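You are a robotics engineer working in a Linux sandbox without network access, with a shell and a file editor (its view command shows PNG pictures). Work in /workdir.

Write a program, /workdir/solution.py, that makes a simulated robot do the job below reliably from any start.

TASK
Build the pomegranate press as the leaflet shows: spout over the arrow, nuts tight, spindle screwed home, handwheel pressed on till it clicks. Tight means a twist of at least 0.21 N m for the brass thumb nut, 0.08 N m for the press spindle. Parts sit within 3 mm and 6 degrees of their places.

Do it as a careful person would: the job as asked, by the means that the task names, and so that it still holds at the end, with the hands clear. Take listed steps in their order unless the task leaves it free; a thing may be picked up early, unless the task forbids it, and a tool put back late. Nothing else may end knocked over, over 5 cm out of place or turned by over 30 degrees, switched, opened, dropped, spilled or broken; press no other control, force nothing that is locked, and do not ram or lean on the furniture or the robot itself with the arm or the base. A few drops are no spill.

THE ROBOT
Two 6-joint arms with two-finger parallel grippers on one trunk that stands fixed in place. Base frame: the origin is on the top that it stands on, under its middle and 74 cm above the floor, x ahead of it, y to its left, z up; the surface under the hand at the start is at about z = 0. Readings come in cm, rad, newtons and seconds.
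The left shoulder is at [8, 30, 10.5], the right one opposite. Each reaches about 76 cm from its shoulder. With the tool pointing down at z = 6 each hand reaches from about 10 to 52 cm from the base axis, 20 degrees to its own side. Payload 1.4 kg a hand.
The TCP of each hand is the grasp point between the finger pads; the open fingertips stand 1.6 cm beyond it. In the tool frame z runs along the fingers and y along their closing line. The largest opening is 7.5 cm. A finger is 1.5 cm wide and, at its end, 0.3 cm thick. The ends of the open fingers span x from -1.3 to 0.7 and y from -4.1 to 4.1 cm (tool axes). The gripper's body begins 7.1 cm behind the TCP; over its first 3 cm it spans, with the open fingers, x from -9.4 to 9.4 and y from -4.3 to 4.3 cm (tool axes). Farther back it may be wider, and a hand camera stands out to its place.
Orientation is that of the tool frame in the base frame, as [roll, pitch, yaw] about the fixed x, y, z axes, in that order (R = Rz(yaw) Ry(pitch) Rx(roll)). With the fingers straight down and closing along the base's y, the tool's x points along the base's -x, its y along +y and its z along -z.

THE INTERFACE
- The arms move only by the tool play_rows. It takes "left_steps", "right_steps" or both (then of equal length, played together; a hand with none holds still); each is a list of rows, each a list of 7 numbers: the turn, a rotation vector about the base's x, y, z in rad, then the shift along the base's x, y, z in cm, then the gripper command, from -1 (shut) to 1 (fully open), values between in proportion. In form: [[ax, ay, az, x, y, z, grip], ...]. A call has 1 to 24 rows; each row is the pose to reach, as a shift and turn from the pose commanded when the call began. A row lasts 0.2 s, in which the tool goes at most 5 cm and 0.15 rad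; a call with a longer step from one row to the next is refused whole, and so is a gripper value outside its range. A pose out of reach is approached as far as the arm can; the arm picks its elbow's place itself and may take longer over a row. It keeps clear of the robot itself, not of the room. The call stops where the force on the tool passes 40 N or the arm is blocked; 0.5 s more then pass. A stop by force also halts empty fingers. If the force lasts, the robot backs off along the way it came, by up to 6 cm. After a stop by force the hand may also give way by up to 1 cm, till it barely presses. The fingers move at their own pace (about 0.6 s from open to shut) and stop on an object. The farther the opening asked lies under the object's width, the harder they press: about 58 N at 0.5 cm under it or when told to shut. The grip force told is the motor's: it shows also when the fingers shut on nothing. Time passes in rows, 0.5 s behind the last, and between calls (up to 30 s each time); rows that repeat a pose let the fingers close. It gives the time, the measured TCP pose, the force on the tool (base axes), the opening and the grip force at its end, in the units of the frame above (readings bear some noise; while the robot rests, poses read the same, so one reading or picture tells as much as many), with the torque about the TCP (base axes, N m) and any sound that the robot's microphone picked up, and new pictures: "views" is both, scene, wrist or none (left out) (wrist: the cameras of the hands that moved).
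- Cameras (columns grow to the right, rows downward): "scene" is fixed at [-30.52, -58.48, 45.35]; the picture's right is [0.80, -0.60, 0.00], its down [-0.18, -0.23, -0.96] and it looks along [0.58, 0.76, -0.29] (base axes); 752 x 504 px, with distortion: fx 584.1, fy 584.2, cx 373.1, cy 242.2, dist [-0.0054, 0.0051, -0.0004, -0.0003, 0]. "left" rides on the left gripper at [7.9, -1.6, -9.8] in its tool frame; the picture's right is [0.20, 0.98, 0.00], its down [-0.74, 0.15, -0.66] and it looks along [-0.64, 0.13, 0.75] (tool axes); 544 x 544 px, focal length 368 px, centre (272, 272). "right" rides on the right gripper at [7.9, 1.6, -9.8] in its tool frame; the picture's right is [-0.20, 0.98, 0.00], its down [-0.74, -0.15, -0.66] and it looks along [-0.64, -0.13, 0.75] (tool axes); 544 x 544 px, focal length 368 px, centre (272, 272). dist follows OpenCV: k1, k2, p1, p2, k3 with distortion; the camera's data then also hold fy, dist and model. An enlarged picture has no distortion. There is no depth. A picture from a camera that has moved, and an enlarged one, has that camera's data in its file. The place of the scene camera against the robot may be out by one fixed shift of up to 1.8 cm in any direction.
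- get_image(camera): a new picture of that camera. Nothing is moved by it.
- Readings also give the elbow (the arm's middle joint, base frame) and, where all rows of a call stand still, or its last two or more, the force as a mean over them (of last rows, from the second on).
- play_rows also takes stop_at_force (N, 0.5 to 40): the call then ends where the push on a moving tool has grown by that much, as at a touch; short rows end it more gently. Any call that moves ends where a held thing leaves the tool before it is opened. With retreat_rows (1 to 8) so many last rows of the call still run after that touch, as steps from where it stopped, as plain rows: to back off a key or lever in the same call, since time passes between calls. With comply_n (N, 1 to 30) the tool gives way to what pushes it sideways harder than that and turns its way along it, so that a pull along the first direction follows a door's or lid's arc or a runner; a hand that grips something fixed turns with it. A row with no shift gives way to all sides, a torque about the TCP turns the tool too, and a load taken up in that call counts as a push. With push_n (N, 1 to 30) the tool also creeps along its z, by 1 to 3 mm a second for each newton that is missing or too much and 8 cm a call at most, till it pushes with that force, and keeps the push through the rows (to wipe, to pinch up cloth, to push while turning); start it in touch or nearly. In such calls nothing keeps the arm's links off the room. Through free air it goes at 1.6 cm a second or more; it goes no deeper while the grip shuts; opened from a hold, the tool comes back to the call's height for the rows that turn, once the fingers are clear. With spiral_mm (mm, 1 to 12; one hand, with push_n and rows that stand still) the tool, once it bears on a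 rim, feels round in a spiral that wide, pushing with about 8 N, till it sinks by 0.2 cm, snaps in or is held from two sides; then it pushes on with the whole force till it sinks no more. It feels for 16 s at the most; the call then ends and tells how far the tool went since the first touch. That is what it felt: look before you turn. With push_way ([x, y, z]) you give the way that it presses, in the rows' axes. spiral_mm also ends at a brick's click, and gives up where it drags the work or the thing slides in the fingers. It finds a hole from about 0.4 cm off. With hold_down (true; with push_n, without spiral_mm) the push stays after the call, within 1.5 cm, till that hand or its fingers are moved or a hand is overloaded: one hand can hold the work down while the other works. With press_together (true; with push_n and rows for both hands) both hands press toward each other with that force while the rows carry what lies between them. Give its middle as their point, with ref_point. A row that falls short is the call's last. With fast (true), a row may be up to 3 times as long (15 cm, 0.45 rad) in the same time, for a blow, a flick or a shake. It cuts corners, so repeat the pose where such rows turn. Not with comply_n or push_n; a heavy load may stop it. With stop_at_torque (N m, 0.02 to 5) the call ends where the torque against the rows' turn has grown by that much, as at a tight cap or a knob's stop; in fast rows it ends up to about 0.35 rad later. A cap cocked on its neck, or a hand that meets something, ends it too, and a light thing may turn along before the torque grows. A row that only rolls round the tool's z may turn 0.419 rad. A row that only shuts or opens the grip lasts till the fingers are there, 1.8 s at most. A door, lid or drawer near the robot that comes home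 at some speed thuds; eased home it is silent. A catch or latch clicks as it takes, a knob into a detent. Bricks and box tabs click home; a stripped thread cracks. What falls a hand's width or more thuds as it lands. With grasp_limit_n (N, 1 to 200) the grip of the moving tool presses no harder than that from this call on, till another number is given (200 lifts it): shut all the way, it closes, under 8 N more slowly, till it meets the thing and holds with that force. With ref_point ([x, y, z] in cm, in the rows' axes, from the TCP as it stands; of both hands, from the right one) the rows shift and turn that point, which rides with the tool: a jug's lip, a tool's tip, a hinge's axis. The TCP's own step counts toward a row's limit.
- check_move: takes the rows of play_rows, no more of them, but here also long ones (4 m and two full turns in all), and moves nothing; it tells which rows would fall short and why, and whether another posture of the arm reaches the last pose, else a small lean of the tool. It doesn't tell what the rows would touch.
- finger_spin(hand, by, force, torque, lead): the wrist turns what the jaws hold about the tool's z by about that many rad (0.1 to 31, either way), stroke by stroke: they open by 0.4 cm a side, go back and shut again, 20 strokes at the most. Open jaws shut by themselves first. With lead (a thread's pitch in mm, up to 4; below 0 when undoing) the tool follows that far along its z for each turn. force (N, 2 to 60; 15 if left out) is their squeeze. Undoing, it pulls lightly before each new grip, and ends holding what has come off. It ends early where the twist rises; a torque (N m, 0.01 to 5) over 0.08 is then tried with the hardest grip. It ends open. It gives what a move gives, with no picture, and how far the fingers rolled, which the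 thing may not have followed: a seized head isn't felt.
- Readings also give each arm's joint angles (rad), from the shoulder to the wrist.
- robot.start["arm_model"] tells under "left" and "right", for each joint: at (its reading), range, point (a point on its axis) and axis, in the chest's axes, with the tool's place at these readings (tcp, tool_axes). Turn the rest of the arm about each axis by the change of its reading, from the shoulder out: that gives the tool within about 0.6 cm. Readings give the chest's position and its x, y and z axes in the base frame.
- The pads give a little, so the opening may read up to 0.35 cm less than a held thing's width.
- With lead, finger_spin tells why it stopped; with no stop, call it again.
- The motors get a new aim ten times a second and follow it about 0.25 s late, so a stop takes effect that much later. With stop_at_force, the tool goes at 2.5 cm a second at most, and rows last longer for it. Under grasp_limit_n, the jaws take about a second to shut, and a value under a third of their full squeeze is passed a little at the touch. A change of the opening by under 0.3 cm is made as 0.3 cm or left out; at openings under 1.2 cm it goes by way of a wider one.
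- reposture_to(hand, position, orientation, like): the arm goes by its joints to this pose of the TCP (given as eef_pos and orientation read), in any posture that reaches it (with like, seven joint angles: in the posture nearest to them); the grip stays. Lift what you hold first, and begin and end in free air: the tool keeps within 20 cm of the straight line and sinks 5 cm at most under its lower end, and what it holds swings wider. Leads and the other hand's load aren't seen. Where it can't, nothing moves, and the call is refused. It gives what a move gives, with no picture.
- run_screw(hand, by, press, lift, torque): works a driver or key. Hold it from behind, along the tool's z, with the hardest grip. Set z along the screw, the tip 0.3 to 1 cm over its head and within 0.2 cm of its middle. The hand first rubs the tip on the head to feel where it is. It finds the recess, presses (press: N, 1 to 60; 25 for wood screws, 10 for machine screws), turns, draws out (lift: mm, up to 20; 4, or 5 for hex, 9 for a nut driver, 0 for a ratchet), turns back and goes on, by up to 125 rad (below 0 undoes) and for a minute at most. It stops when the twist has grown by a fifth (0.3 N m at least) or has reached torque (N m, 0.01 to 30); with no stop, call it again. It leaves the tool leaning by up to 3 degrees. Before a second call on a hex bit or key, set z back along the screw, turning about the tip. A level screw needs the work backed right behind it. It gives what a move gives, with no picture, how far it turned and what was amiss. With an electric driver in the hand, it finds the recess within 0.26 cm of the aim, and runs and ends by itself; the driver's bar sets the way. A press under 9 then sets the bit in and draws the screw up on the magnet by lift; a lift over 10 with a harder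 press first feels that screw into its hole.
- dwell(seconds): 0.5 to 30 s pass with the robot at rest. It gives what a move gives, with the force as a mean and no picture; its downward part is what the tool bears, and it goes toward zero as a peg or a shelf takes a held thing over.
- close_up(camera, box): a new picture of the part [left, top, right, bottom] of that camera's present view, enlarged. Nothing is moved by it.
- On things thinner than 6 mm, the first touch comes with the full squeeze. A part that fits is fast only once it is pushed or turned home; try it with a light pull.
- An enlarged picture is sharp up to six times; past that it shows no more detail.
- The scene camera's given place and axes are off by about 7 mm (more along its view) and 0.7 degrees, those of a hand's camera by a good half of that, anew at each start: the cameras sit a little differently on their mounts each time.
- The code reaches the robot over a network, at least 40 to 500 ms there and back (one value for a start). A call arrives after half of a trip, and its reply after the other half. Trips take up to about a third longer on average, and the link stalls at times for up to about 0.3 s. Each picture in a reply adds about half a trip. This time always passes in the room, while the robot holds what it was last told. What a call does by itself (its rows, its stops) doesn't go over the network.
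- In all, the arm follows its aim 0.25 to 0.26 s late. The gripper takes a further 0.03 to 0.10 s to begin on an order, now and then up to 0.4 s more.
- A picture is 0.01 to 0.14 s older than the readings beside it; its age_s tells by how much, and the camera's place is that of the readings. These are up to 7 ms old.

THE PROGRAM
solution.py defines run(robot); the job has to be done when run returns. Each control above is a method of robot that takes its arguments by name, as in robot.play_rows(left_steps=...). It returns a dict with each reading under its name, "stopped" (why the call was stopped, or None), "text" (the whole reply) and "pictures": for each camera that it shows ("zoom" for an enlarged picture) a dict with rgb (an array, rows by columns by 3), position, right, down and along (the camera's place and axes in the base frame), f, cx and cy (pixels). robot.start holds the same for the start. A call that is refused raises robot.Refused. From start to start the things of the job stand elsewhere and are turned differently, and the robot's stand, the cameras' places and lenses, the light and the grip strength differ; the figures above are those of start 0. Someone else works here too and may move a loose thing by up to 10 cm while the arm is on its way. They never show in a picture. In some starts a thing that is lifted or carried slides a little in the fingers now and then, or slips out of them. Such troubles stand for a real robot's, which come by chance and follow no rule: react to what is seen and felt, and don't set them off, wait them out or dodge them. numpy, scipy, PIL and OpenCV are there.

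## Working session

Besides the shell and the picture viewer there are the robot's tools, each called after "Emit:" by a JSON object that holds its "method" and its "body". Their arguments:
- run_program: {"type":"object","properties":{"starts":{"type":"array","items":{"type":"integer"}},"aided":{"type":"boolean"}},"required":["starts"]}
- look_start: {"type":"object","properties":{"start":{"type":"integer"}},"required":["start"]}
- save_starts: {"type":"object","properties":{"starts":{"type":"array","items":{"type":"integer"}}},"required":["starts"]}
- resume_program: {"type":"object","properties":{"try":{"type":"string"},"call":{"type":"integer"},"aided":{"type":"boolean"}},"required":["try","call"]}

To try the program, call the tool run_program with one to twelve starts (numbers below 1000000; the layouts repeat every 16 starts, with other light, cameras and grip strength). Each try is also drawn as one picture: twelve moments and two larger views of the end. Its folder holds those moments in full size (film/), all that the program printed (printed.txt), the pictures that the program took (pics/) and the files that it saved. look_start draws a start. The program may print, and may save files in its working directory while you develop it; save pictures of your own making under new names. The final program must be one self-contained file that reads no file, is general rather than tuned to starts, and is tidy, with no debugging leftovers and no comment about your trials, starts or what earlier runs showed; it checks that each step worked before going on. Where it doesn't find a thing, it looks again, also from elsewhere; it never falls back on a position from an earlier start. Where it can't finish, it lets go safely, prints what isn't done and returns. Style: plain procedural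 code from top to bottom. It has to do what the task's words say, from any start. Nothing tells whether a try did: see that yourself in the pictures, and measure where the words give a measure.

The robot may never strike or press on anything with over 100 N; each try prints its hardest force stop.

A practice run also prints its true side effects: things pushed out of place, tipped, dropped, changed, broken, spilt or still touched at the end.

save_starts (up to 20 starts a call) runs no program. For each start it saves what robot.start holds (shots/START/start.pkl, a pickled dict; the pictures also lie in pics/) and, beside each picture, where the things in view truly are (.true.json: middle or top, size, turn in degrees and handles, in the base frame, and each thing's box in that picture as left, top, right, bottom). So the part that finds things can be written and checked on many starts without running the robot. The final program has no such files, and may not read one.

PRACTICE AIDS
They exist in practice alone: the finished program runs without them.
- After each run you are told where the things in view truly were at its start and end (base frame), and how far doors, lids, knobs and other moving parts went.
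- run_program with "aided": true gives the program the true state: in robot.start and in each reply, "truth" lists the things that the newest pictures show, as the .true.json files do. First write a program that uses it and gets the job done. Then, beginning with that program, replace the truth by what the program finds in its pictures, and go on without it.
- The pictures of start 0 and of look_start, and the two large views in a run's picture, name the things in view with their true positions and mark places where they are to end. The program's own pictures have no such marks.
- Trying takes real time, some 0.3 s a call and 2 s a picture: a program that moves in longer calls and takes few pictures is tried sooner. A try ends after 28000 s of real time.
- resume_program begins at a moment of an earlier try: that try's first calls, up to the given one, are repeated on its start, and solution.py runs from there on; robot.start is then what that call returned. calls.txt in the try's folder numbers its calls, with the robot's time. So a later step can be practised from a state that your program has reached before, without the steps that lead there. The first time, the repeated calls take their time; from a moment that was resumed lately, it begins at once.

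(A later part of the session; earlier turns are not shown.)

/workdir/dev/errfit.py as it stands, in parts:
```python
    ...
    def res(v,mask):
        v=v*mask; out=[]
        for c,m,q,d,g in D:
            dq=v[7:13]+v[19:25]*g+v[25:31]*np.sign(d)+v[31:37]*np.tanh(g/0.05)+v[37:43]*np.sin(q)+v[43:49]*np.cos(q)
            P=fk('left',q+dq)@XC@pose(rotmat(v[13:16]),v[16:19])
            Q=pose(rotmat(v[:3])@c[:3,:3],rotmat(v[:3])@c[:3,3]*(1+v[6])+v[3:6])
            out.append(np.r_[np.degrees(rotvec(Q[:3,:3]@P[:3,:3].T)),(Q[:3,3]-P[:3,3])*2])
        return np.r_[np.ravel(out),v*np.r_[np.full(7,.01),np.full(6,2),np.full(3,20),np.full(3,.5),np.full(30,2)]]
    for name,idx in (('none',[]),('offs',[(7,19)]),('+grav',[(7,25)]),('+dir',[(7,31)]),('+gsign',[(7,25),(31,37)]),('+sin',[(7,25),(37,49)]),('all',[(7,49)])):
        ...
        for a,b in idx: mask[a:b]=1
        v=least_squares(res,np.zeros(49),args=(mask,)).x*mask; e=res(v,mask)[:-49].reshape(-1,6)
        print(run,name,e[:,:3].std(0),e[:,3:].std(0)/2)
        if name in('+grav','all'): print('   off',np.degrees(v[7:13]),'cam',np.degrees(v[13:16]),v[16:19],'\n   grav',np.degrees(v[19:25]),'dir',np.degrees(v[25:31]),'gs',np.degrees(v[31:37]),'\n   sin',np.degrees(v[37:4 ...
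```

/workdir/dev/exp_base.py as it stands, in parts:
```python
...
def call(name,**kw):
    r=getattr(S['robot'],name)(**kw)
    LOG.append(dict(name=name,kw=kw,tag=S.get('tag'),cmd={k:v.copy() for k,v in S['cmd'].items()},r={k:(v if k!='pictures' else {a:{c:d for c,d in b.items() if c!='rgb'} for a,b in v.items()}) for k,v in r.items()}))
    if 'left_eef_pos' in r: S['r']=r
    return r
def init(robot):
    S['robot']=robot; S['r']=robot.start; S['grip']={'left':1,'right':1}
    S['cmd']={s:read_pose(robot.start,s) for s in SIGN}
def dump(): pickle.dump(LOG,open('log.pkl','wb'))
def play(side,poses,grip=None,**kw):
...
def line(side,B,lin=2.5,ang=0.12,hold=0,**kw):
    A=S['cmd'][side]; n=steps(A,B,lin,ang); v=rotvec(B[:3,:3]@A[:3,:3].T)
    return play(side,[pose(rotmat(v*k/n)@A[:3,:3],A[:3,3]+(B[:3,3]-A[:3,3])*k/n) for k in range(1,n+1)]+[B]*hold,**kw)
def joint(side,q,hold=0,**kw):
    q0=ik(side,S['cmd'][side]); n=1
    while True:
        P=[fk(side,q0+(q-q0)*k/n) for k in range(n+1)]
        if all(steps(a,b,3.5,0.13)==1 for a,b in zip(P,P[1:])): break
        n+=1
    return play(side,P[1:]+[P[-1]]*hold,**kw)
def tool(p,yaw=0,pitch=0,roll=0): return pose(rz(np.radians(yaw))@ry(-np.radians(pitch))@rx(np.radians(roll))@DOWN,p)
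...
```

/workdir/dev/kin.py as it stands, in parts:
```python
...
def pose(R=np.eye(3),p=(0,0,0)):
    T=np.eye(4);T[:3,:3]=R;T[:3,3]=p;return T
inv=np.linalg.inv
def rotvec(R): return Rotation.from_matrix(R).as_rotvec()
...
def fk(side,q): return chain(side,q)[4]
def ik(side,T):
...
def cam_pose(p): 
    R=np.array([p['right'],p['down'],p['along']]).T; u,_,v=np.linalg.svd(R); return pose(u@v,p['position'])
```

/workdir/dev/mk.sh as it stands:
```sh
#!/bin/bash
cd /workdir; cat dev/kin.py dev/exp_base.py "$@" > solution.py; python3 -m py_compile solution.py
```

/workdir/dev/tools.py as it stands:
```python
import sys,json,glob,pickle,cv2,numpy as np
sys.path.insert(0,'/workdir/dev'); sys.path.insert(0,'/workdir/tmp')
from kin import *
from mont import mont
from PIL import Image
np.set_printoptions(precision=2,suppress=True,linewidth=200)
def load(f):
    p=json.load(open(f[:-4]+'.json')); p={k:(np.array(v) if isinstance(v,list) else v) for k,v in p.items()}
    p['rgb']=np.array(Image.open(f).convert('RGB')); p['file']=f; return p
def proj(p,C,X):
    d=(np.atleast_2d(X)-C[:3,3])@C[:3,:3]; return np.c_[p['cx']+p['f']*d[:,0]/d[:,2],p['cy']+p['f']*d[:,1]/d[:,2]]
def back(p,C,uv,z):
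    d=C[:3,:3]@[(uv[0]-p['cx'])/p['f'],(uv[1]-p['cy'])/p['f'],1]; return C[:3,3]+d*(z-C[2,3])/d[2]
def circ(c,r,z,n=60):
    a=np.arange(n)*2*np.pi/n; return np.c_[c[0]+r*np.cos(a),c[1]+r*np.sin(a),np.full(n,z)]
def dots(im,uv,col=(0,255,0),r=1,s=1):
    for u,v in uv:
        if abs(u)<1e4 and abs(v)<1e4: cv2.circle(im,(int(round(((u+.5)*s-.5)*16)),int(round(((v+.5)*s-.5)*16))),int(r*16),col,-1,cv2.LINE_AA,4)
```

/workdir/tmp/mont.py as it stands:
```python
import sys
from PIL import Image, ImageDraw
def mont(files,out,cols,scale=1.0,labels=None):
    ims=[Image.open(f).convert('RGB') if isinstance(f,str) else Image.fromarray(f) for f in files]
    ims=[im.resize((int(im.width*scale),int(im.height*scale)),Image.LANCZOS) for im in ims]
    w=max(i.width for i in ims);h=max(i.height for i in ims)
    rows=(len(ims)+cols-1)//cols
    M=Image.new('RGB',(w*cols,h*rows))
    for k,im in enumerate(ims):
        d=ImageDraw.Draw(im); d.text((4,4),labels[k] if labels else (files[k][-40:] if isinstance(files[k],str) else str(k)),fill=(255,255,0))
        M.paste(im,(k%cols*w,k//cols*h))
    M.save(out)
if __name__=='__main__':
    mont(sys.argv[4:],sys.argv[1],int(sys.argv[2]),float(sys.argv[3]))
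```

View /workdir/tmp/a.png

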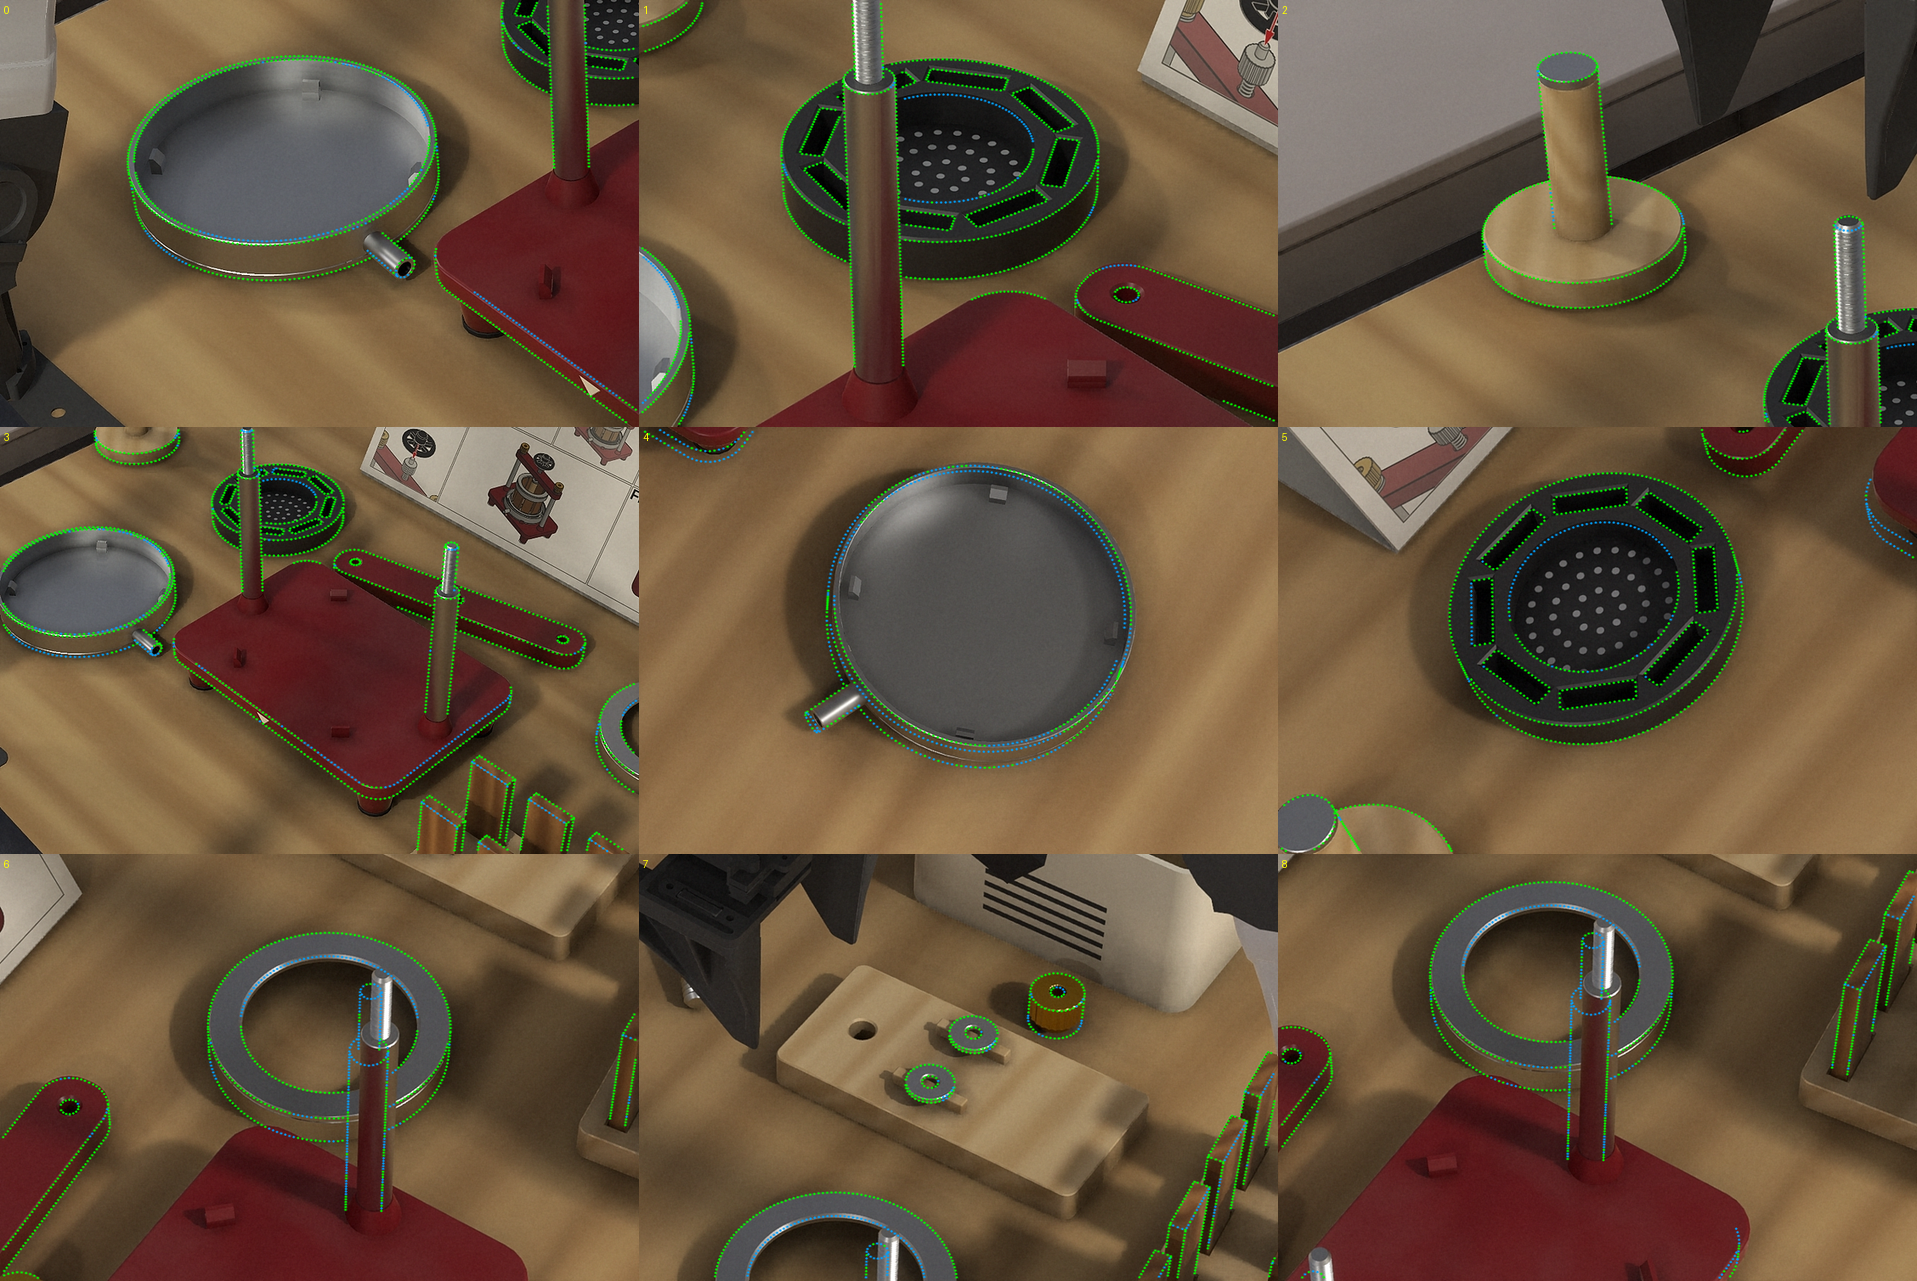

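```bash
cd /workdir; cat > tmp/t.py <<'E'
import pickle,numpy as np
CAMS,objs,D,files=pickle.load(open('tmp/f2.pkl','rb'))
for run in ('runs/005_start1','runs/005_start10'):
    f0,C0,cnt,X=pickle.load(open(run+'/ba.pkl','rb'))
    C=[CAMS[files.index(f)] if f in files else None for f in f0]
    pickle.dump((f0,C,[0 if c is None else 100 for c in C],X),open(run+'/ba2.pkl','wb'))
E
python3 tmp/t.py; sed -i 's/ba.pkl/ba2.pkl/; s/np.full(7,.01)/np.full(7,1e3)/; s/args=(mask,))/args=(mask,),loss="soft_l1",f_scale=0.2)/; s/e\[:,:3\].std(0),e\[:,3:\].std(0)\/2/np.median(abs(e[:,:3]),0)*1.48,np.median(abs(e[:,3:]),0)*1.48\/2/' dev/errfit.py; python3 dev/errfit.py runs/005_start1 runs/005_start10
```

```text
runs/005_start1 none [2.08 1.32 0.43] [0.23 0.09 0.15]
runs/005_start1 offs [0.39 0.25 0.16] [0.18 0.24 0.16]
runs/005_start1 +grav [0.47 0.17 0.15] [0.18 0.21 0.19]
   off [ 0.06 -0.68 -1.72  1.48 -0.11  1.42] cam [-0.21 -0.31 -0.07] [-0.58 -0.26  0.51] 
   grav [-0.    0.07  0.46  0.08 -2.56  1.15] dir [-0. -0.  0.  0.  0.  0.] gs [-0. -0.  0. -0. -0.  0.] 
   sin [-0.  0. -0.  0.  0.  0.] [-0.  0.  0. -0.  0. -0.]
runs/005_start1 +dir [0.43 0.17 0.1 ] [0.15 0.18 0.17]
runs/005_start1 +gsign [0.47 0.16 0.14] [0.12 0.25 0.2 ]
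runs/005_start1 +sin [0.51 0.27 0.21] [0.11 0.15 0.11]
runs/005_start1 all [0.37 0.29 0.2 ] [0.12 0.13 0.1 ]
   off [-0.85 -2.43  0.33  0.9  -0.66  0.48] cam [ 0.02 -0.69 -0.29] [-0.28 -0.22  0.54] 
   grav [ 0.    0.45 -0.19 -0.13 -2.32 -0.91] dir [-0.07 -0.05 -0.01  0.1  -0.   -0.03] gs [-0.    0.05  0.33  1.2  -0.65  0.08] 
   sin [-0.82 -3.18 -0.54  0.64  0.62  0.03] [ 0.35  1.06 -1.58 -1.16  0.91 -0.76]
runs/005_start10 none [6.75 2.59 0.73] [0.39 0.4  0.44]
runs/005_start10 offs [0.11 0.07 0.25] [0.05 0.17 0.12]
runs/005_start10 +grav [0.14 0.1  0.2 ] [0.07 0.17 0.11]
   off [-0.47  0.43 -3.2  -1.89 -2.2   4.47] cam [-0.15 -0.14  0.05] [-0.84  0.7  -1.19] 
   grav [ 0.    0.01  0.52 -0.22 -1.28 -2.93] dir [-0.  0. -0. -0. -0. -0.] gs [ 0.  0. -0. -0.  0.  0.] 
   sin [-0.  0. -0. -0. -0.  0.] [-0. -0. -0.  0.  0.  0.]
runs/005_start10 +dir [0.12 0.09 0.12] [0.06 0.19 0.1 ]
runs/005_start10 +gsign [0.11 0.08 0.21] [0.07 0.16 0.13]
runs/005_start10 +sin [0.13 0.11 0.21] [0.06 0.18 0.08]
runs/005_start10 all [0.14 0.09 0.13] [0.07 0.16 0.09]
   off [-1.91 -1.73 -2.31 -1.08 -0.21  2.52] cam [-0.58 -0.11  0.08] [-0.68  0.74 -1.07] 
   grav [ 0.    0.4   0.57 -0.91  0.77 -1.63] dir [-0.14  0.03 -0.05 -0.05 -0.03 -0.03] gs [ 0.    0.09 -2.31  1.91  0.21 -0.02] 
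   sin [ 1.28 -3.83  1.85 -2.81 -0.89 -1.86] [ 0.16 -0.59  0.38  0.62  0.01  0.5 ]
```

```bash
cd /workdir; cat > tmp/t.py <<'E'
exec(open('/workdir/dev/tools.py').read())
XC=pose(np.array([[0.2035,0.979,0.0007],[-0.7386,0.154,-0.6563],[-0.6427,0.133,0.7545]]).T,[7.92,-1.6,-9.76]); u,_,v=np.linalg.svd(XC[:3,:3]); XC[:3,:3]=u@v
for run in ('runs/005_start1','runs/005_start10'):
    files,C,cnt,X=pickle.load(open(run+'/ba2.pkl','rb')); L=pickle.load(open(run+'/log.pkl','rb')); rows=[]
    for f,c,k,e in zip(files,C,cnt,[e for e in L if "left" in e["r"].get("pictures",{})]):
        if c is None: continue
        Tr=cam_pose(load(f))@inv(XC); Tt=c@inv(XC); E=inv(Tr)@Tt; q=ik('left',Tr)
        rows.append(np.r_[q,np.degrees(ik('left',Tt)-q),np.degrees(rotvec(E[:3,:3])),E[:3,3],np.degrees(rotvec(Tt[:3,:3]@Tr[:3,:3].T)),Tt[:3,3]-Tr[:3,3]])
    rows=np.array(rows); rows=rows[np.argsort(rows[:,5])]
    print('q | dq | tool rot, shift | base rot, shift')
    for r in rows[::2]: print(' | '.join(' '.join('%5.1f'%x for x in r[a:a+6]) for a in (0,6,12,18)))
E
python3 tmp/t.py
```

```text
q | dq | tool rot, shift | base rot, shift
 -0.8  -0.9   2.2   1.2   0.8   1.5 |   1.9  -0.7   1.9  -2.2   0.2   4.0 |  -0.4   1.0  -2.3   0.0   0.2   0.5 |  -2.4   0.2   0.4   0.3  -0.2  -0.4
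 -0.2  -0.8   2.2   1.2   0.8   1.5 |   0.2   0.5   1.3  -0.9  -0.4   1.3 |  -0.6   0.5  -1.8  -0.4   0.0   0.5 |  -1.1   1.6   0.4   0.3  -0.0  -0.5
 -0.3  -0.5   1.9   1.3   0.8   1.6 |   0.3   1.2   0.5  -0.2  -0.4   1.4 |  -1.3   0.4  -2.2  -0.3  -0.1   0.5 |  -1.3   2.2   0.5   0.4  -0.1  -0.5
 -1.4  -1.0   2.3   1.3   0.4   1.7 |   4.4  -4.1   3.5  -7.0   1.0  11.3 |  -0.2   1.4  -2.9   0.0   0.5   0.5 |  -2.9  -1.5   0.2   0.5  -0.4  -0.4
  0.4  -0.8   2.1   1.3   1.2   1.7 |  -3.6   0.7   0.8   0.9  -2.2  -2.3 |  -1.3  -0.2  -1.3  -0.7   0.2   0.4 |   0.3   1.7   0.6   0.3   0.4  -0.7
 -0.3  -0.3   1.6   1.3   1.3   1.7 |  -0.1   1.0   0.3   0.6  -0.7   0.8 |  -1.8   0.4  -1.5  -0.1   0.2   0.5 |  -1.5   1.8   0.5   0.1  -0.1  -0.6
 -0.1  -0.4   1.8   1.2   1.2   1.8 |  -0.7   1.0   0.4   0.5  -0.7   0.5 |  -1.5   0.1  -1.9  -0.4   0.1   0.5 |  -1.1   2.0   0.8   0.2   0.2  -0.6
  0.2  -0.4   1.7   1.4   1.0   1.8 |  -1.2   1.0   0.6   0.8  -0.5  -0.1 |  -1.4  -0.3  -2.0  -0.7  -0.1   0.4 |   0.0   2.3   0.9   0.3   0.3  -0.7
 -1.0  -0.2   1.8   1.3   0.8   1.8 |   0.8   0.6   0.8  -0.1  -0.9   2.3 |  -1.7   0.7  -2.5   0.1   0.2   0.6 |  -3.1   0.4   0.6   0.4  -0.3  -0.4
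 -0.8  -0.6   1.9   1.4   0.9   1.8 |   1.4  -0.0   1.5  -0.9  -0.4   2.8 |  -1.4   0.6  -2.2   0.0   0.2   0.6 |  -2.5   0.8   0.5   0.3  -0.3  -0.5
  0.0   0.0   1.5   1.4   1.0   1.9 |  -0.6   1.9  -0.9   1.4  -0.5   0.4 |  -1.6  -0.1  -2.2  -0.5  -0.4   0.3 |  -0.5   2.6   0.8   0.4   0.3  -0.5
 -0.5  -0.8   1.9   1.5   1.2   1.9 |   0.8  -0.5   1.4  -0.2  -0.4   1.8 |  -1.2   0.5  -1.4  -0.0   0.4   0.4 |  -1.7   0.7   0.4  -0.0  -0.3  -0.5
 -1.0  -0.3   1.6   1.5   1.0   1.9 |   0.6   0.1   1.2   0.1  -1.0   1.9 |  -1.9   0.6  -2.2   0.0   0.4   0.6 |  -2.9   0.2   0.5   0.2  -0.4  -0.5
 -0.2  -0.2   1.6   1.4   0.8   1.9 |   0.1   0.4   0.8   0.1  -0.4   1.2 |  -1.1   0.1  -2.0  -0.3  -0.0   0.4 |  -1.1   1.9   0.6   0.1  -0.1  -0.5
q | dq | tool rot, shift | base rot, shift
  1.4  -0.8   2.0   1.5   2.3  -2.0 |   8.0   0.6  -3.5   6.7   2.6  13.9 |  -2.3  -0.5  -6.2   0.1  -0.4  -1.4 |  -6.0   1.8   2.2  -1.0   0.8   0.9
  0.6  -0.6   1.8   1.5   2.1  -1.9 |   0.5  -1.0  -2.5   2.1  -1.4   5.3 |  -1.8  -1.1  -5.5   0.1  -0.6  -1.2 |  -4.9  -1.5   2.9  -1.0   0.2   0.9
  0.6  -0.1   1.6   1.5   1.9  -1.9 |  -0.4  -2.2  -0.1   0.1  -1.8   4.3 |  -2.4  -1.1  -5.3  -0.1  -0.7  -0.9 |  -4.3  -1.1   3.9  -0.8   0.4   0.7
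  1.4  -0.6   2.0   1.3   2.6  -1.9 |   3.7   0.5  -2.8   6.6  -0.2  11.6 |  -1.0  -1.3  -6.1  -0.1  -0.6  -1.2 |  -5.8   1.6   1.9  -1.1   0.7   0.4
  1.3  -0.7   2.1   1.3   2.5  -1.9 |   4.9   0.4  -2.9   6.9   0.6  12.3 |  -1.3  -1.2  -6.2  -0.1  -0.6  -1.3 |  -6.0   1.3   1.9  -1.2   0.7   0.5
  1.6  -0.1   1.9   1.5   2.7  -1.9 |   2.8   1.2  -2.6   5.7  -2.1  15.2 |  -0.8  -1.5 -10.2  -0.3  -0.7  -1.2 |  -9.3   1.3   4.2  -1.1   0.7   0.5
  0.9  -0.4   1.9   1.4   2.3  -1.8 |   1.3  -1.9  -1.0   1.9  -1.4   6.4 |  -1.9  -1.4  -6.0  -0.2  -0.8  -1.0 |  -5.6  -1.1   2.9  -1.1   0.4   0.5
  1.6  -0.4   2.0   1.4   2.5  -1.8 |   2.9   0.7  -2.5   4.9  -1.4  10.5 |  -0.9  -1.5  -6.2  -0.3  -0.4  -1.1 |  -5.3   2.2   2.9  -1.0   0.6   0.4
  1.8  -0.4   2.2   1.2   2.8  -1.8 |   3.6   2.2  -3.2   9.4  -1.3  15.4 |  -0.2  -1.7  -6.2  -0.2  -0.5  -1.2 |  -5.1   3.3   2.0  -0.9   0.8   0.2
  1.3  -0.4   2.2   1.2   2.8  -1.8 |   3.7   1.0  -2.6   9.2  -1.3  14.6 |  -0.6  -1.6  -6.3  -0.1  -0.9  -1.2 |  -6.2   0.6   1.8  -1.3   0.7   0.3
  1.4  -0.4   1.9   1.4   2.6  -1.7 |   3.3   0.4  -2.6   5.5  -0.9  10.5 |  -1.0  -1.6  -6.0  -0.2  -0.5  -1.3 |  -5.7   1.6   2.0  -1.2   0.5   0.4
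  1.0  -0.2   1.7   1.2   2.1  -1.7 |   0.9  -1.9  -0.4   1.1  -1.3   5.5 |  -1.6  -1.5  -5.4  -0.2  -0.6  -1.1 |  -5.0   0.2   3.0  -1.1   0.3   0.5
  1.4  -0.7   2.2   1.2   2.5  -1.7 |   5.3  -0.1  -2.3   7.5   0.6  13.0 |  -1.2  -1.6  -6.0  -0.2  -0.7  -1.3 |  -6.0   1.3   1.5  -1.3   0.7   0.3
  1.5  -0.3   1.9   1.2   2.4  -1.6 |   2.1  -1.0  -1.1   2.7  -0.9   7.9 |  -0.9  -1.6  -6.0  -0.4  -0.6  -1.0 |  -5.1   2.3   2.8  -1.1   0.7   0.2
```

```bash
cd /workdir
cat > dev/e3.py <<'E'
def run(robot):
    init(robot)
    for g in (0,-1,1):
        call('play_rows',left_steps=[[0,0,0,0,0,0,g]]*2,right_steps=[[0,0,0,0,0,0,g]]*2,views='wrist')
    T={t['name']:np.array(t['centre']) for t in robot.start['truth']}
    if T['crossbar'][1]>20: dump(); return
    P=tool([33,36,14],0,15)
    S['tag']='repost'
    r=call('reposture_to',hand='left',position=list(P[:3,3]),orientation=list(Rotation.from_matrix(P[:3,:3]).as_euler('xyz'))); S['cmd']['left']=P; print(r['text'])
    q0=ik('left',P); S['tag']='steps'
    for d in list(range(1,11))+list(range(9,-11,-1))+list(range(-9,1)):
        play('left',[fk('left',q0+np.radians(0.2*d))])
    S['tag']='dwell'
    for k in range(3): call('dwell',seconds=1)
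    S['tag']='big'
    for d in (3,-3,3,0,-3,0,8,0,-8,0):
        joint('left',q0+np.radians(d)*np.array([1,.3,-.3,.5,1,1]),hold=0); call('dwell',seconds=0.5)
    S['tag']='go'
    joint('left',ik('left',tool([30,43,14],20,10))); S['grip']['left']=-1
    line('left',tool([30,43,4],20,10),hold=3)
    S['tag']='press'
    for k in range(16): line('left',tool([30,43,4-0.3*k],20,10),hold=2)
    line('left',tool([30,43,4],20,10),hold=3)
    S['tag']='stop'
    r=line('left',tool([30,43,0],20,10),lin=0.3,stop_at_force=6); print(r['text'])
    S['tag']='after'
    r=call('play_rows',left_steps=[[0,0,0,0,0,0,-1]]*3); r=call('play_rows',left_steps=[[0,0,0,0,0,3,-1]]*3)
    S['tag']='push'
    r=call('play_rows',left_steps=[[0,0,0,0,0,-2.5,-1]]*3)
    r=call('play_rows',left_steps=[[0,0,0,0,0,0,-1]]*12,push_n=5); print(r['text'])
    S['tag']='after'
    r=call('play_rows',left_steps=[[0,0,0,0,0,0,-1]]*3); r=call('play_rows',left_steps=[[0,0,0,0,0,3,-1]]*3)
    dump(); print('.'*1500)
E
dev/mk.sh dev/e3.py
```

```text
(no output)
```

Emit:
{"method": "run_program", "body": {"starts": [10,25,3,20], "aided": true}}

```text
start 10: the program ran to its end; ended at 123 s after 93 calls; force stops 0; side effects: none; picture: runs/007_start10/film.png
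truly, at the start (base frame, cm): juice pan middle [24.1, 29.4, 1.1], turned -4.0 degrees; basket floor middle [43.0, 28.2, 0.9], turned -101.0 degrees; oak stave middle [21.7, -8.8, 4.3], turned -89.0 degrees; oak stave middle [21.8, -13.3, 4.3], turned -89.0 degrees; oak stave middle [21.8, -17.8, 4.3], turned -89.0 degrees; oak stave middle [21.9, -22.3, 4.3], turned -89.0 degrees; oak stave middle [26.5, -8.8, 4.3], turned -89.0 degrees; oak stave middle [26.6, -13.3, 4.3], turned -89.0 degrees; oak stave middle [26.6, -17.8, 4.3], turned -89.0 degrees; oak stave middle [26.7, -22.3, 4.3], turned -89.0 degrees; basket hoop middle [43.8, -12.3, 0.9], turned 175.0 degrees; pressing plunger middle [41.8, 46.0, 4.2], turned -131.0 degrees; crossbar middle [44.0, 8.8, 0.8], turned -76.0 degrees; washer middle [44.3, -25.4, 2.7], turned -72.0 degrees; washer middle [45.6, -29.2, 2.7], turned -72.0 degrees; brass thumb nut middle [12.9, -14.4, 1.0], turned -107.0 degrees
truly, at the end (base frame, cm): juice pan middle [24.1, 29.4, 1.1], turned -4.0 degrees; basket floor middle [43.0, 28.2, 0.9], turned -101.0 degrees; oak stave middle [21.7, -8.8, 4.3], turned -89.0 degrees; oak stave middle [21.8, -13.3, 4.3], turned -89.0 degrees; oak stave middle [21.8, -17.8, 4.3], turned -89.0 degrees; oak stave middle [21.9, -22.3, 4.3], turned -89.0 degrees; oak stave middle [26.5, -8.8, 4.3], turned -89.0 degrees; oak stave middle [26.6, -13.3, 4.3], turned -89.0 degrees; oak stave middle [26.6, -17.8, 4.3], turned -89.0 degrees; oak stave middle [26.7, -22.3, 4.3], turned -89.0 degrees; basket hoop middle [43.8, -12.3, 0.9], turned 175.0 degrees; pressing plunger middle [41.8, 46.0, 4.2], turned -131.0 degrees; crossbar middle [44.0, 8.8, 0.8], turned -76.0 degrees; washer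 middle [44.3, -25.4, 2.7], turned -72.0 degrees; washer middle [45.6, -29.2, 2.7], turned -72.0 degrees; brass thumb nut middle [12.9, -14.4, 1.0], turned -107.0 degrees
pped in row 12 (left hand): the force on the tool changed by as much as was asked; the commanded pose now lies on the row's line, as far along as the tool got
t: 120.3
left_eef_pos: [30.33, 43.22, 1.42]
left_orientation: [-3.14, 0.187, -2.796]
left_force: [-0.3, -0.2, 9.1]
left_mean force: [-0.11, -0.45, 6.17]
left_ft_torque: [0.0, 0.07, 0.0]
left_gripper_width: 0.0
left_grip_force: 41.0
left_joint angles: [-0.492, 0.106, 0.0, 2.15, 0.7, 1.543, -0.143]
left_elbow: [10.2, 32.3, 36.81]
right_eef_pos: [39.68, -29.51, 11.91]
right_orientation: [3.133, -0.03, 3.138]
right_force: [1.0, -0.3, 0.9]
right_mean force: [0.6, -0.13, 0.25]
right_ft_torque: [0.02, -0.02, -0.01]
right_gripper_width: 7.5
right_grip_force: 0.2
right_joint angles: [0.009, 0.457, 0.0, 1.29, 1.424, 1.562, 0.012]
right_elbow: [19.69, -29.91, 34.21]
left joints allow a turn about the tool's z of: [1.92, -2.269]
chest position: [0.01, 0.0, 10.49]
chest axes: [[1.0, 0.0, 0.0001], [0.0, 1.0, 0.0001], [-0.0001, -0.0001, 1.0]]
..............................................................................................................................................................................................................................................................................................................................................................................................................................................................................................................................................................................................................................................................................................................................................................................................................................................................................................................................................................................................................................................................................................................................................................................................................................................................................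..............................................................................................................................................................................................................................................................................

start 25: the program ran to its end; ended at 107 s after 93 calls; force stops 0; side effects: none; picture: runs/007_start25/film.png
truly, at the start (base frame, cm): juice pan middle [23.0, 33.1, 1.1], turned -96.0 degrees; basket floor middle [42.6, 29.3, 0.9], turned -103.0 degrees; oak stave middle [19.1, -10.4, 4.3], turned -89.0 degrees; oak stave middle [19.1, -14.9, 4.3], turned -89.0 degrees; oak stave middle [19.2, -19.4, 4.3], turned -89.0 degrees; oak stave middle [19.2, -23.9, 4.3], turned -89.0 degrees; oak stave middle [23.9, -10.3, 4.3], turned -89.0 degrees; oak stave middle [23.9, -14.8, 4.3], turned -89.0 degrees; oak stave middle [24.0, -19.3, 4.3], turned -89.0 degrees; basket hoop middle [38.1, -12.6, 0.9], turned -5.0 degrees; pressing plunger middle [37.4, 43.2, 4.2], turned -89.0 degrees; crossbar middle [44.2, 9.0, 0.8], turned -100.0 degrees; washer middle [42.2, -23.1, 2.7], turned -94.0 degrees; washer middle [41.9, -27.1, 2.7], turned -94.0 degrees; brass thumb nut middle [39.8, 4.6, 1.3], turned -91.0 degrees; brass thumb nut middle [43.2, -5.2, 1.0], turned 38.0 degrees
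truly, at the end (base frame, cm): juice pan middle [23.0, 33.1, 1.1], turned -96.0 degrees; basket floor middle [42.6, 29.3, 0.9], turned -103.0 degrees; oak stave middle [19.1, -10.4, 4.3], turned -89.0 degrees; oak stave middle [19.1, -14.9, 4.3], turned -89.0 degrees; oak stave middle [19.2, -19.4, 4.3], turned -89.0 degrees; oak stave middle [19.2, -23.9, 4.3], turned -89.0 degrees; oak stave middle [23.9, -10.3, 4.3], turned -89.0 degrees; oak stave middle [23.9, -14.8, 4.3], turned -89.0 degrees; oak stave middle [24.0, -19.3, 4.3], turned -89.0 degrees; basket hoop middle [38.1, -12.6, 0.9], turned -5.0 degrees; pressing plunger middle [39.2, 43.6, 4.2], turned -92.0 degrees; crossbar middle [44.2, 9.0, 0.8], turned -100.0 degrees; washer middle [42.2, -23.1, 2.7], turned -94.0 degrees; washer middle [41.9, -27.1, 2.7], turned -94.0 degrees; brass thumb nut middle [39.8, 4.6, 1.3], turned -91.0 degrees; brass thumb nut middle [43.2, -5.2, 1.0], turned 38.0 degrees
ed in row 12 (left hand): the force on the tool changed by as much as was asked; the commanded pose now lies on the row's line, as far along as the tool got
t: 104.8
left_eef_pos: [30.35, 43.09, 1.66]
left_orientation: [-3.136, 0.187, -2.792]
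left_force: [-1.4, 1.3, 7.5]
left_mean force: [-0.55, 0.46, 6.3]
left_ft_torque: [-0.12, 0.01, 0.0]
left_gripper_width: 0.0
left_grip_force: 41.3
left_joint angles: [-0.489, 0.103, 0.0, 2.145, 0.71, 1.539, -0.14]
left_elbow: [10.11, 32.2, 36.8]
right_eef_pos: [39.79, -29.52, 11.92]
right_orientation: [3.131, -0.028, -3.121]
right_force: [-0.1, -0.5, -0.3]
right_mean force: [0.0, 0.03, 0.05]
right_ft_torque: [0.01, 0.01, -0.03]
right_gripper_width: 7.5
right_grip_force: 0.0
right_joint angles: [0.01, 0.459, 0.0, 1.286, 1.424, 1.56, -0.01]
right_elbow: [19.7, -29.9, 34.21]
left joints allow a turn about the tool's z of: [1.92, -2.269]
chest position: [-0.0, -0.01, 10.51]
chest axes: [[1.0, 0.0, 0.0001], [0.0, 1.0, 0.0001], [-0.0001, -0.0001, 1.0]]
............................................................................................................................................................................................................................................................................................................................................................................................................................................................................................................................................................................................................................................................................................................................................................................................................................................................................................................................................................................................................................................................................................................................................................................................................................................................................................................................................................................................................................................................................................................................................................

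start 3: the program ran to its end; ended at 5 s after 3 calls; force stops 0; side effects: none; picture: runs/007_start3/film.png
truly, at the start (base frame, cm): juice pan middle [27.6, 52.3, 1.1], turned -110.0 degrees; basket floor middle [45.0, 48.5, 0.9], turned -90.0 degrees; oak stave middle [17.4, 12.1, 4.3], turned -110.0 degrees; oak stave middle [15.8, 7.9, 4.3], turned -110.0 degrees; oak stave middle [14.3, 3.6, 4.3], turned -110.0 degrees; oak stave middle [12.7, -0.6, 4.3], turned -110.0 degrees; oak stave middle [21.9, 10.4, 4.3], turned -110.0 degrees; oak stave middle [20.3, 6.2, 4.3], turned -110.0 degrees; oak stave middle [18.8, 2.0, 4.3], turned -110.0 degrees; oak stave middle [17.3, -2.2, 4.3], turned -110.0 degrees; basket hoop middle [33.8, 8.0, 0.9], turned -83.0 degrees; pressing plunger middle [45.9, 61.8, 4.2], turned -114.0 degrees; crossbar middle [46.8, 28.4, 0.8], turned -95.0 degrees; washer middle [41.1, -3.0, 2.7], turned -90.0 degrees; washer middle [41.1, -7.0, 2.7], turned -90.0 degrees; brass thumb nut middle [30.8, -12.5, 1.0], turned -115.0 degrees
truly, at the end (base frame, cm): juice pan middle [27.6, 52.3, 1.1], turned -110.0 degrees; basket floor middle [45.0, 48.5, 0.9], turned -90.0 degrees; oak stave middle [17.4, 12.1, 4.3], turned -110.0 degrees; oak stave middle [15.8, 7.9, 4.3], turned -110.0 degrees; oak stave middle [14.3, 3.6, 4.3], turned -110.0 degrees; oak stave middle [12.7, -0.6, 4.3], turned -110.0 degrees; oak stave middle [21.9, 10.4, 4.3], turned -110.0 degrees; oak stave middle [20.3, 6.2, 4.3], turned -110.0 degrees; oak stave middle [18.8, 2.0, 4.3], turned -110.0 degrees; oak stave middle [17.3, -2.2, 4.3], turned -110.0 degrees; basket hoop middle [33.8, 8.0, 0.9], turned -83.0 degrees; pressing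 plunger middle [45.9, 61.8, 4.2], turned -114.0 degrees; crossbar middle [46.8, 28.4, 0.8], turned -95.0 degrees; washer middle [41.1, -3.0, 2.7], turned -90.0 degrees; washer middle [41.1, -7.0, 2.7], turned -90.0 degrees; brass thumb nut middle [30.8, -12.5, 1.0], turned -115.0 degrees

start 20: the program ran to its end; ended at 4 s after 3 calls; force stops 0; side effects: none; picture: runs/007_start20/film.png
truly, at the start (base frame, cm): juice pan middle [21.3, 49.5, 1.1], turned -80.0 degrees; basket floor middle [43.8, 47.6, 0.9], turned -102.0 degrees; oak stave middle [20.6, 8.5, 4.3], turned -111.0 degrees; oak stave middle [19.0, 4.3, 4.3], turned -111.0 degrees; oak stave middle [17.4, 0.1, 4.3], turned -111.0 degrees; oak stave middle [15.7, -4.1, 4.3], turned -111.0 degrees; oak stave middle [25.1, 6.8, 4.3], turned -111.0 degrees; oak stave middle [23.5, 2.6, 4.3], turned -111.0 degrees; oak stave middle [21.8, -1.6, 4.3], turned -111.0 degrees; oak stave middle [20.2, -5.8, 4.3], turned -111.0 degrees; basket hoop middle [39.3, 9.6, 0.9], turned -90.0 degrees; pressing plunger middle [39.1, 61.3, 4.2], turned -105.0 degrees; crossbar middle [42.3, 27.8, 0.8], turned -85.0 degrees; washer middle [38.5, -3.0, 2.7], turned -79.0 degrees; washer middle [39.3, -6.9, 2.7], turned -79.0 degrees; brass thumb nut middle [59.1, 1.3, 1.0], turned -140.0 degrees
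truly, at the end (base frame, cm): juice pan middle [21.3, 49.5, 1.1], turned -80.0 degrees; basket floor middle [43.8, 47.6, 0.9], turned -102.0 degrees; oak stave middle [20.6, 8.5, 4.3], turned -111.0 degrees; oak stave middle [19.0, 4.3, 4.3], turned -111.0 degrees; oak stave middle [17.4, 0.1, 4.3], turned -111.0 degrees; oak stave middle [15.7, -4.1, 4.3], turned -111.0 degrees; oak stave middle [25.1, 6.8, 4.3], turned -111.0 degrees; oak stave middle [23.5, 2.6, 4.3], turned -111.0 degrees; oak stave middle [21.8, -1.6, 4.3], turned -111.0 degrees; oak stave middle [20.2, -5.8, 4.3], turned -111.0 degrees; basket hoop middle [39.3, 9.6, 0.9], turned -90.0 degrees; pressing plunger middle [39.1, 61.3, 4.2], turned -105.0 degrees; crossbar middle [42.3, 27.8, 0.8], turned -85.0 degrees; washer middle [38.5, -3.0, 2.7], turned -79.0 degrees; washer middle [39.3, -6.9, 2.7], turned -79.0 degrees; brass thumb nut middle [59.1, 1.3, 1.0], turned -140.0 degrees
```

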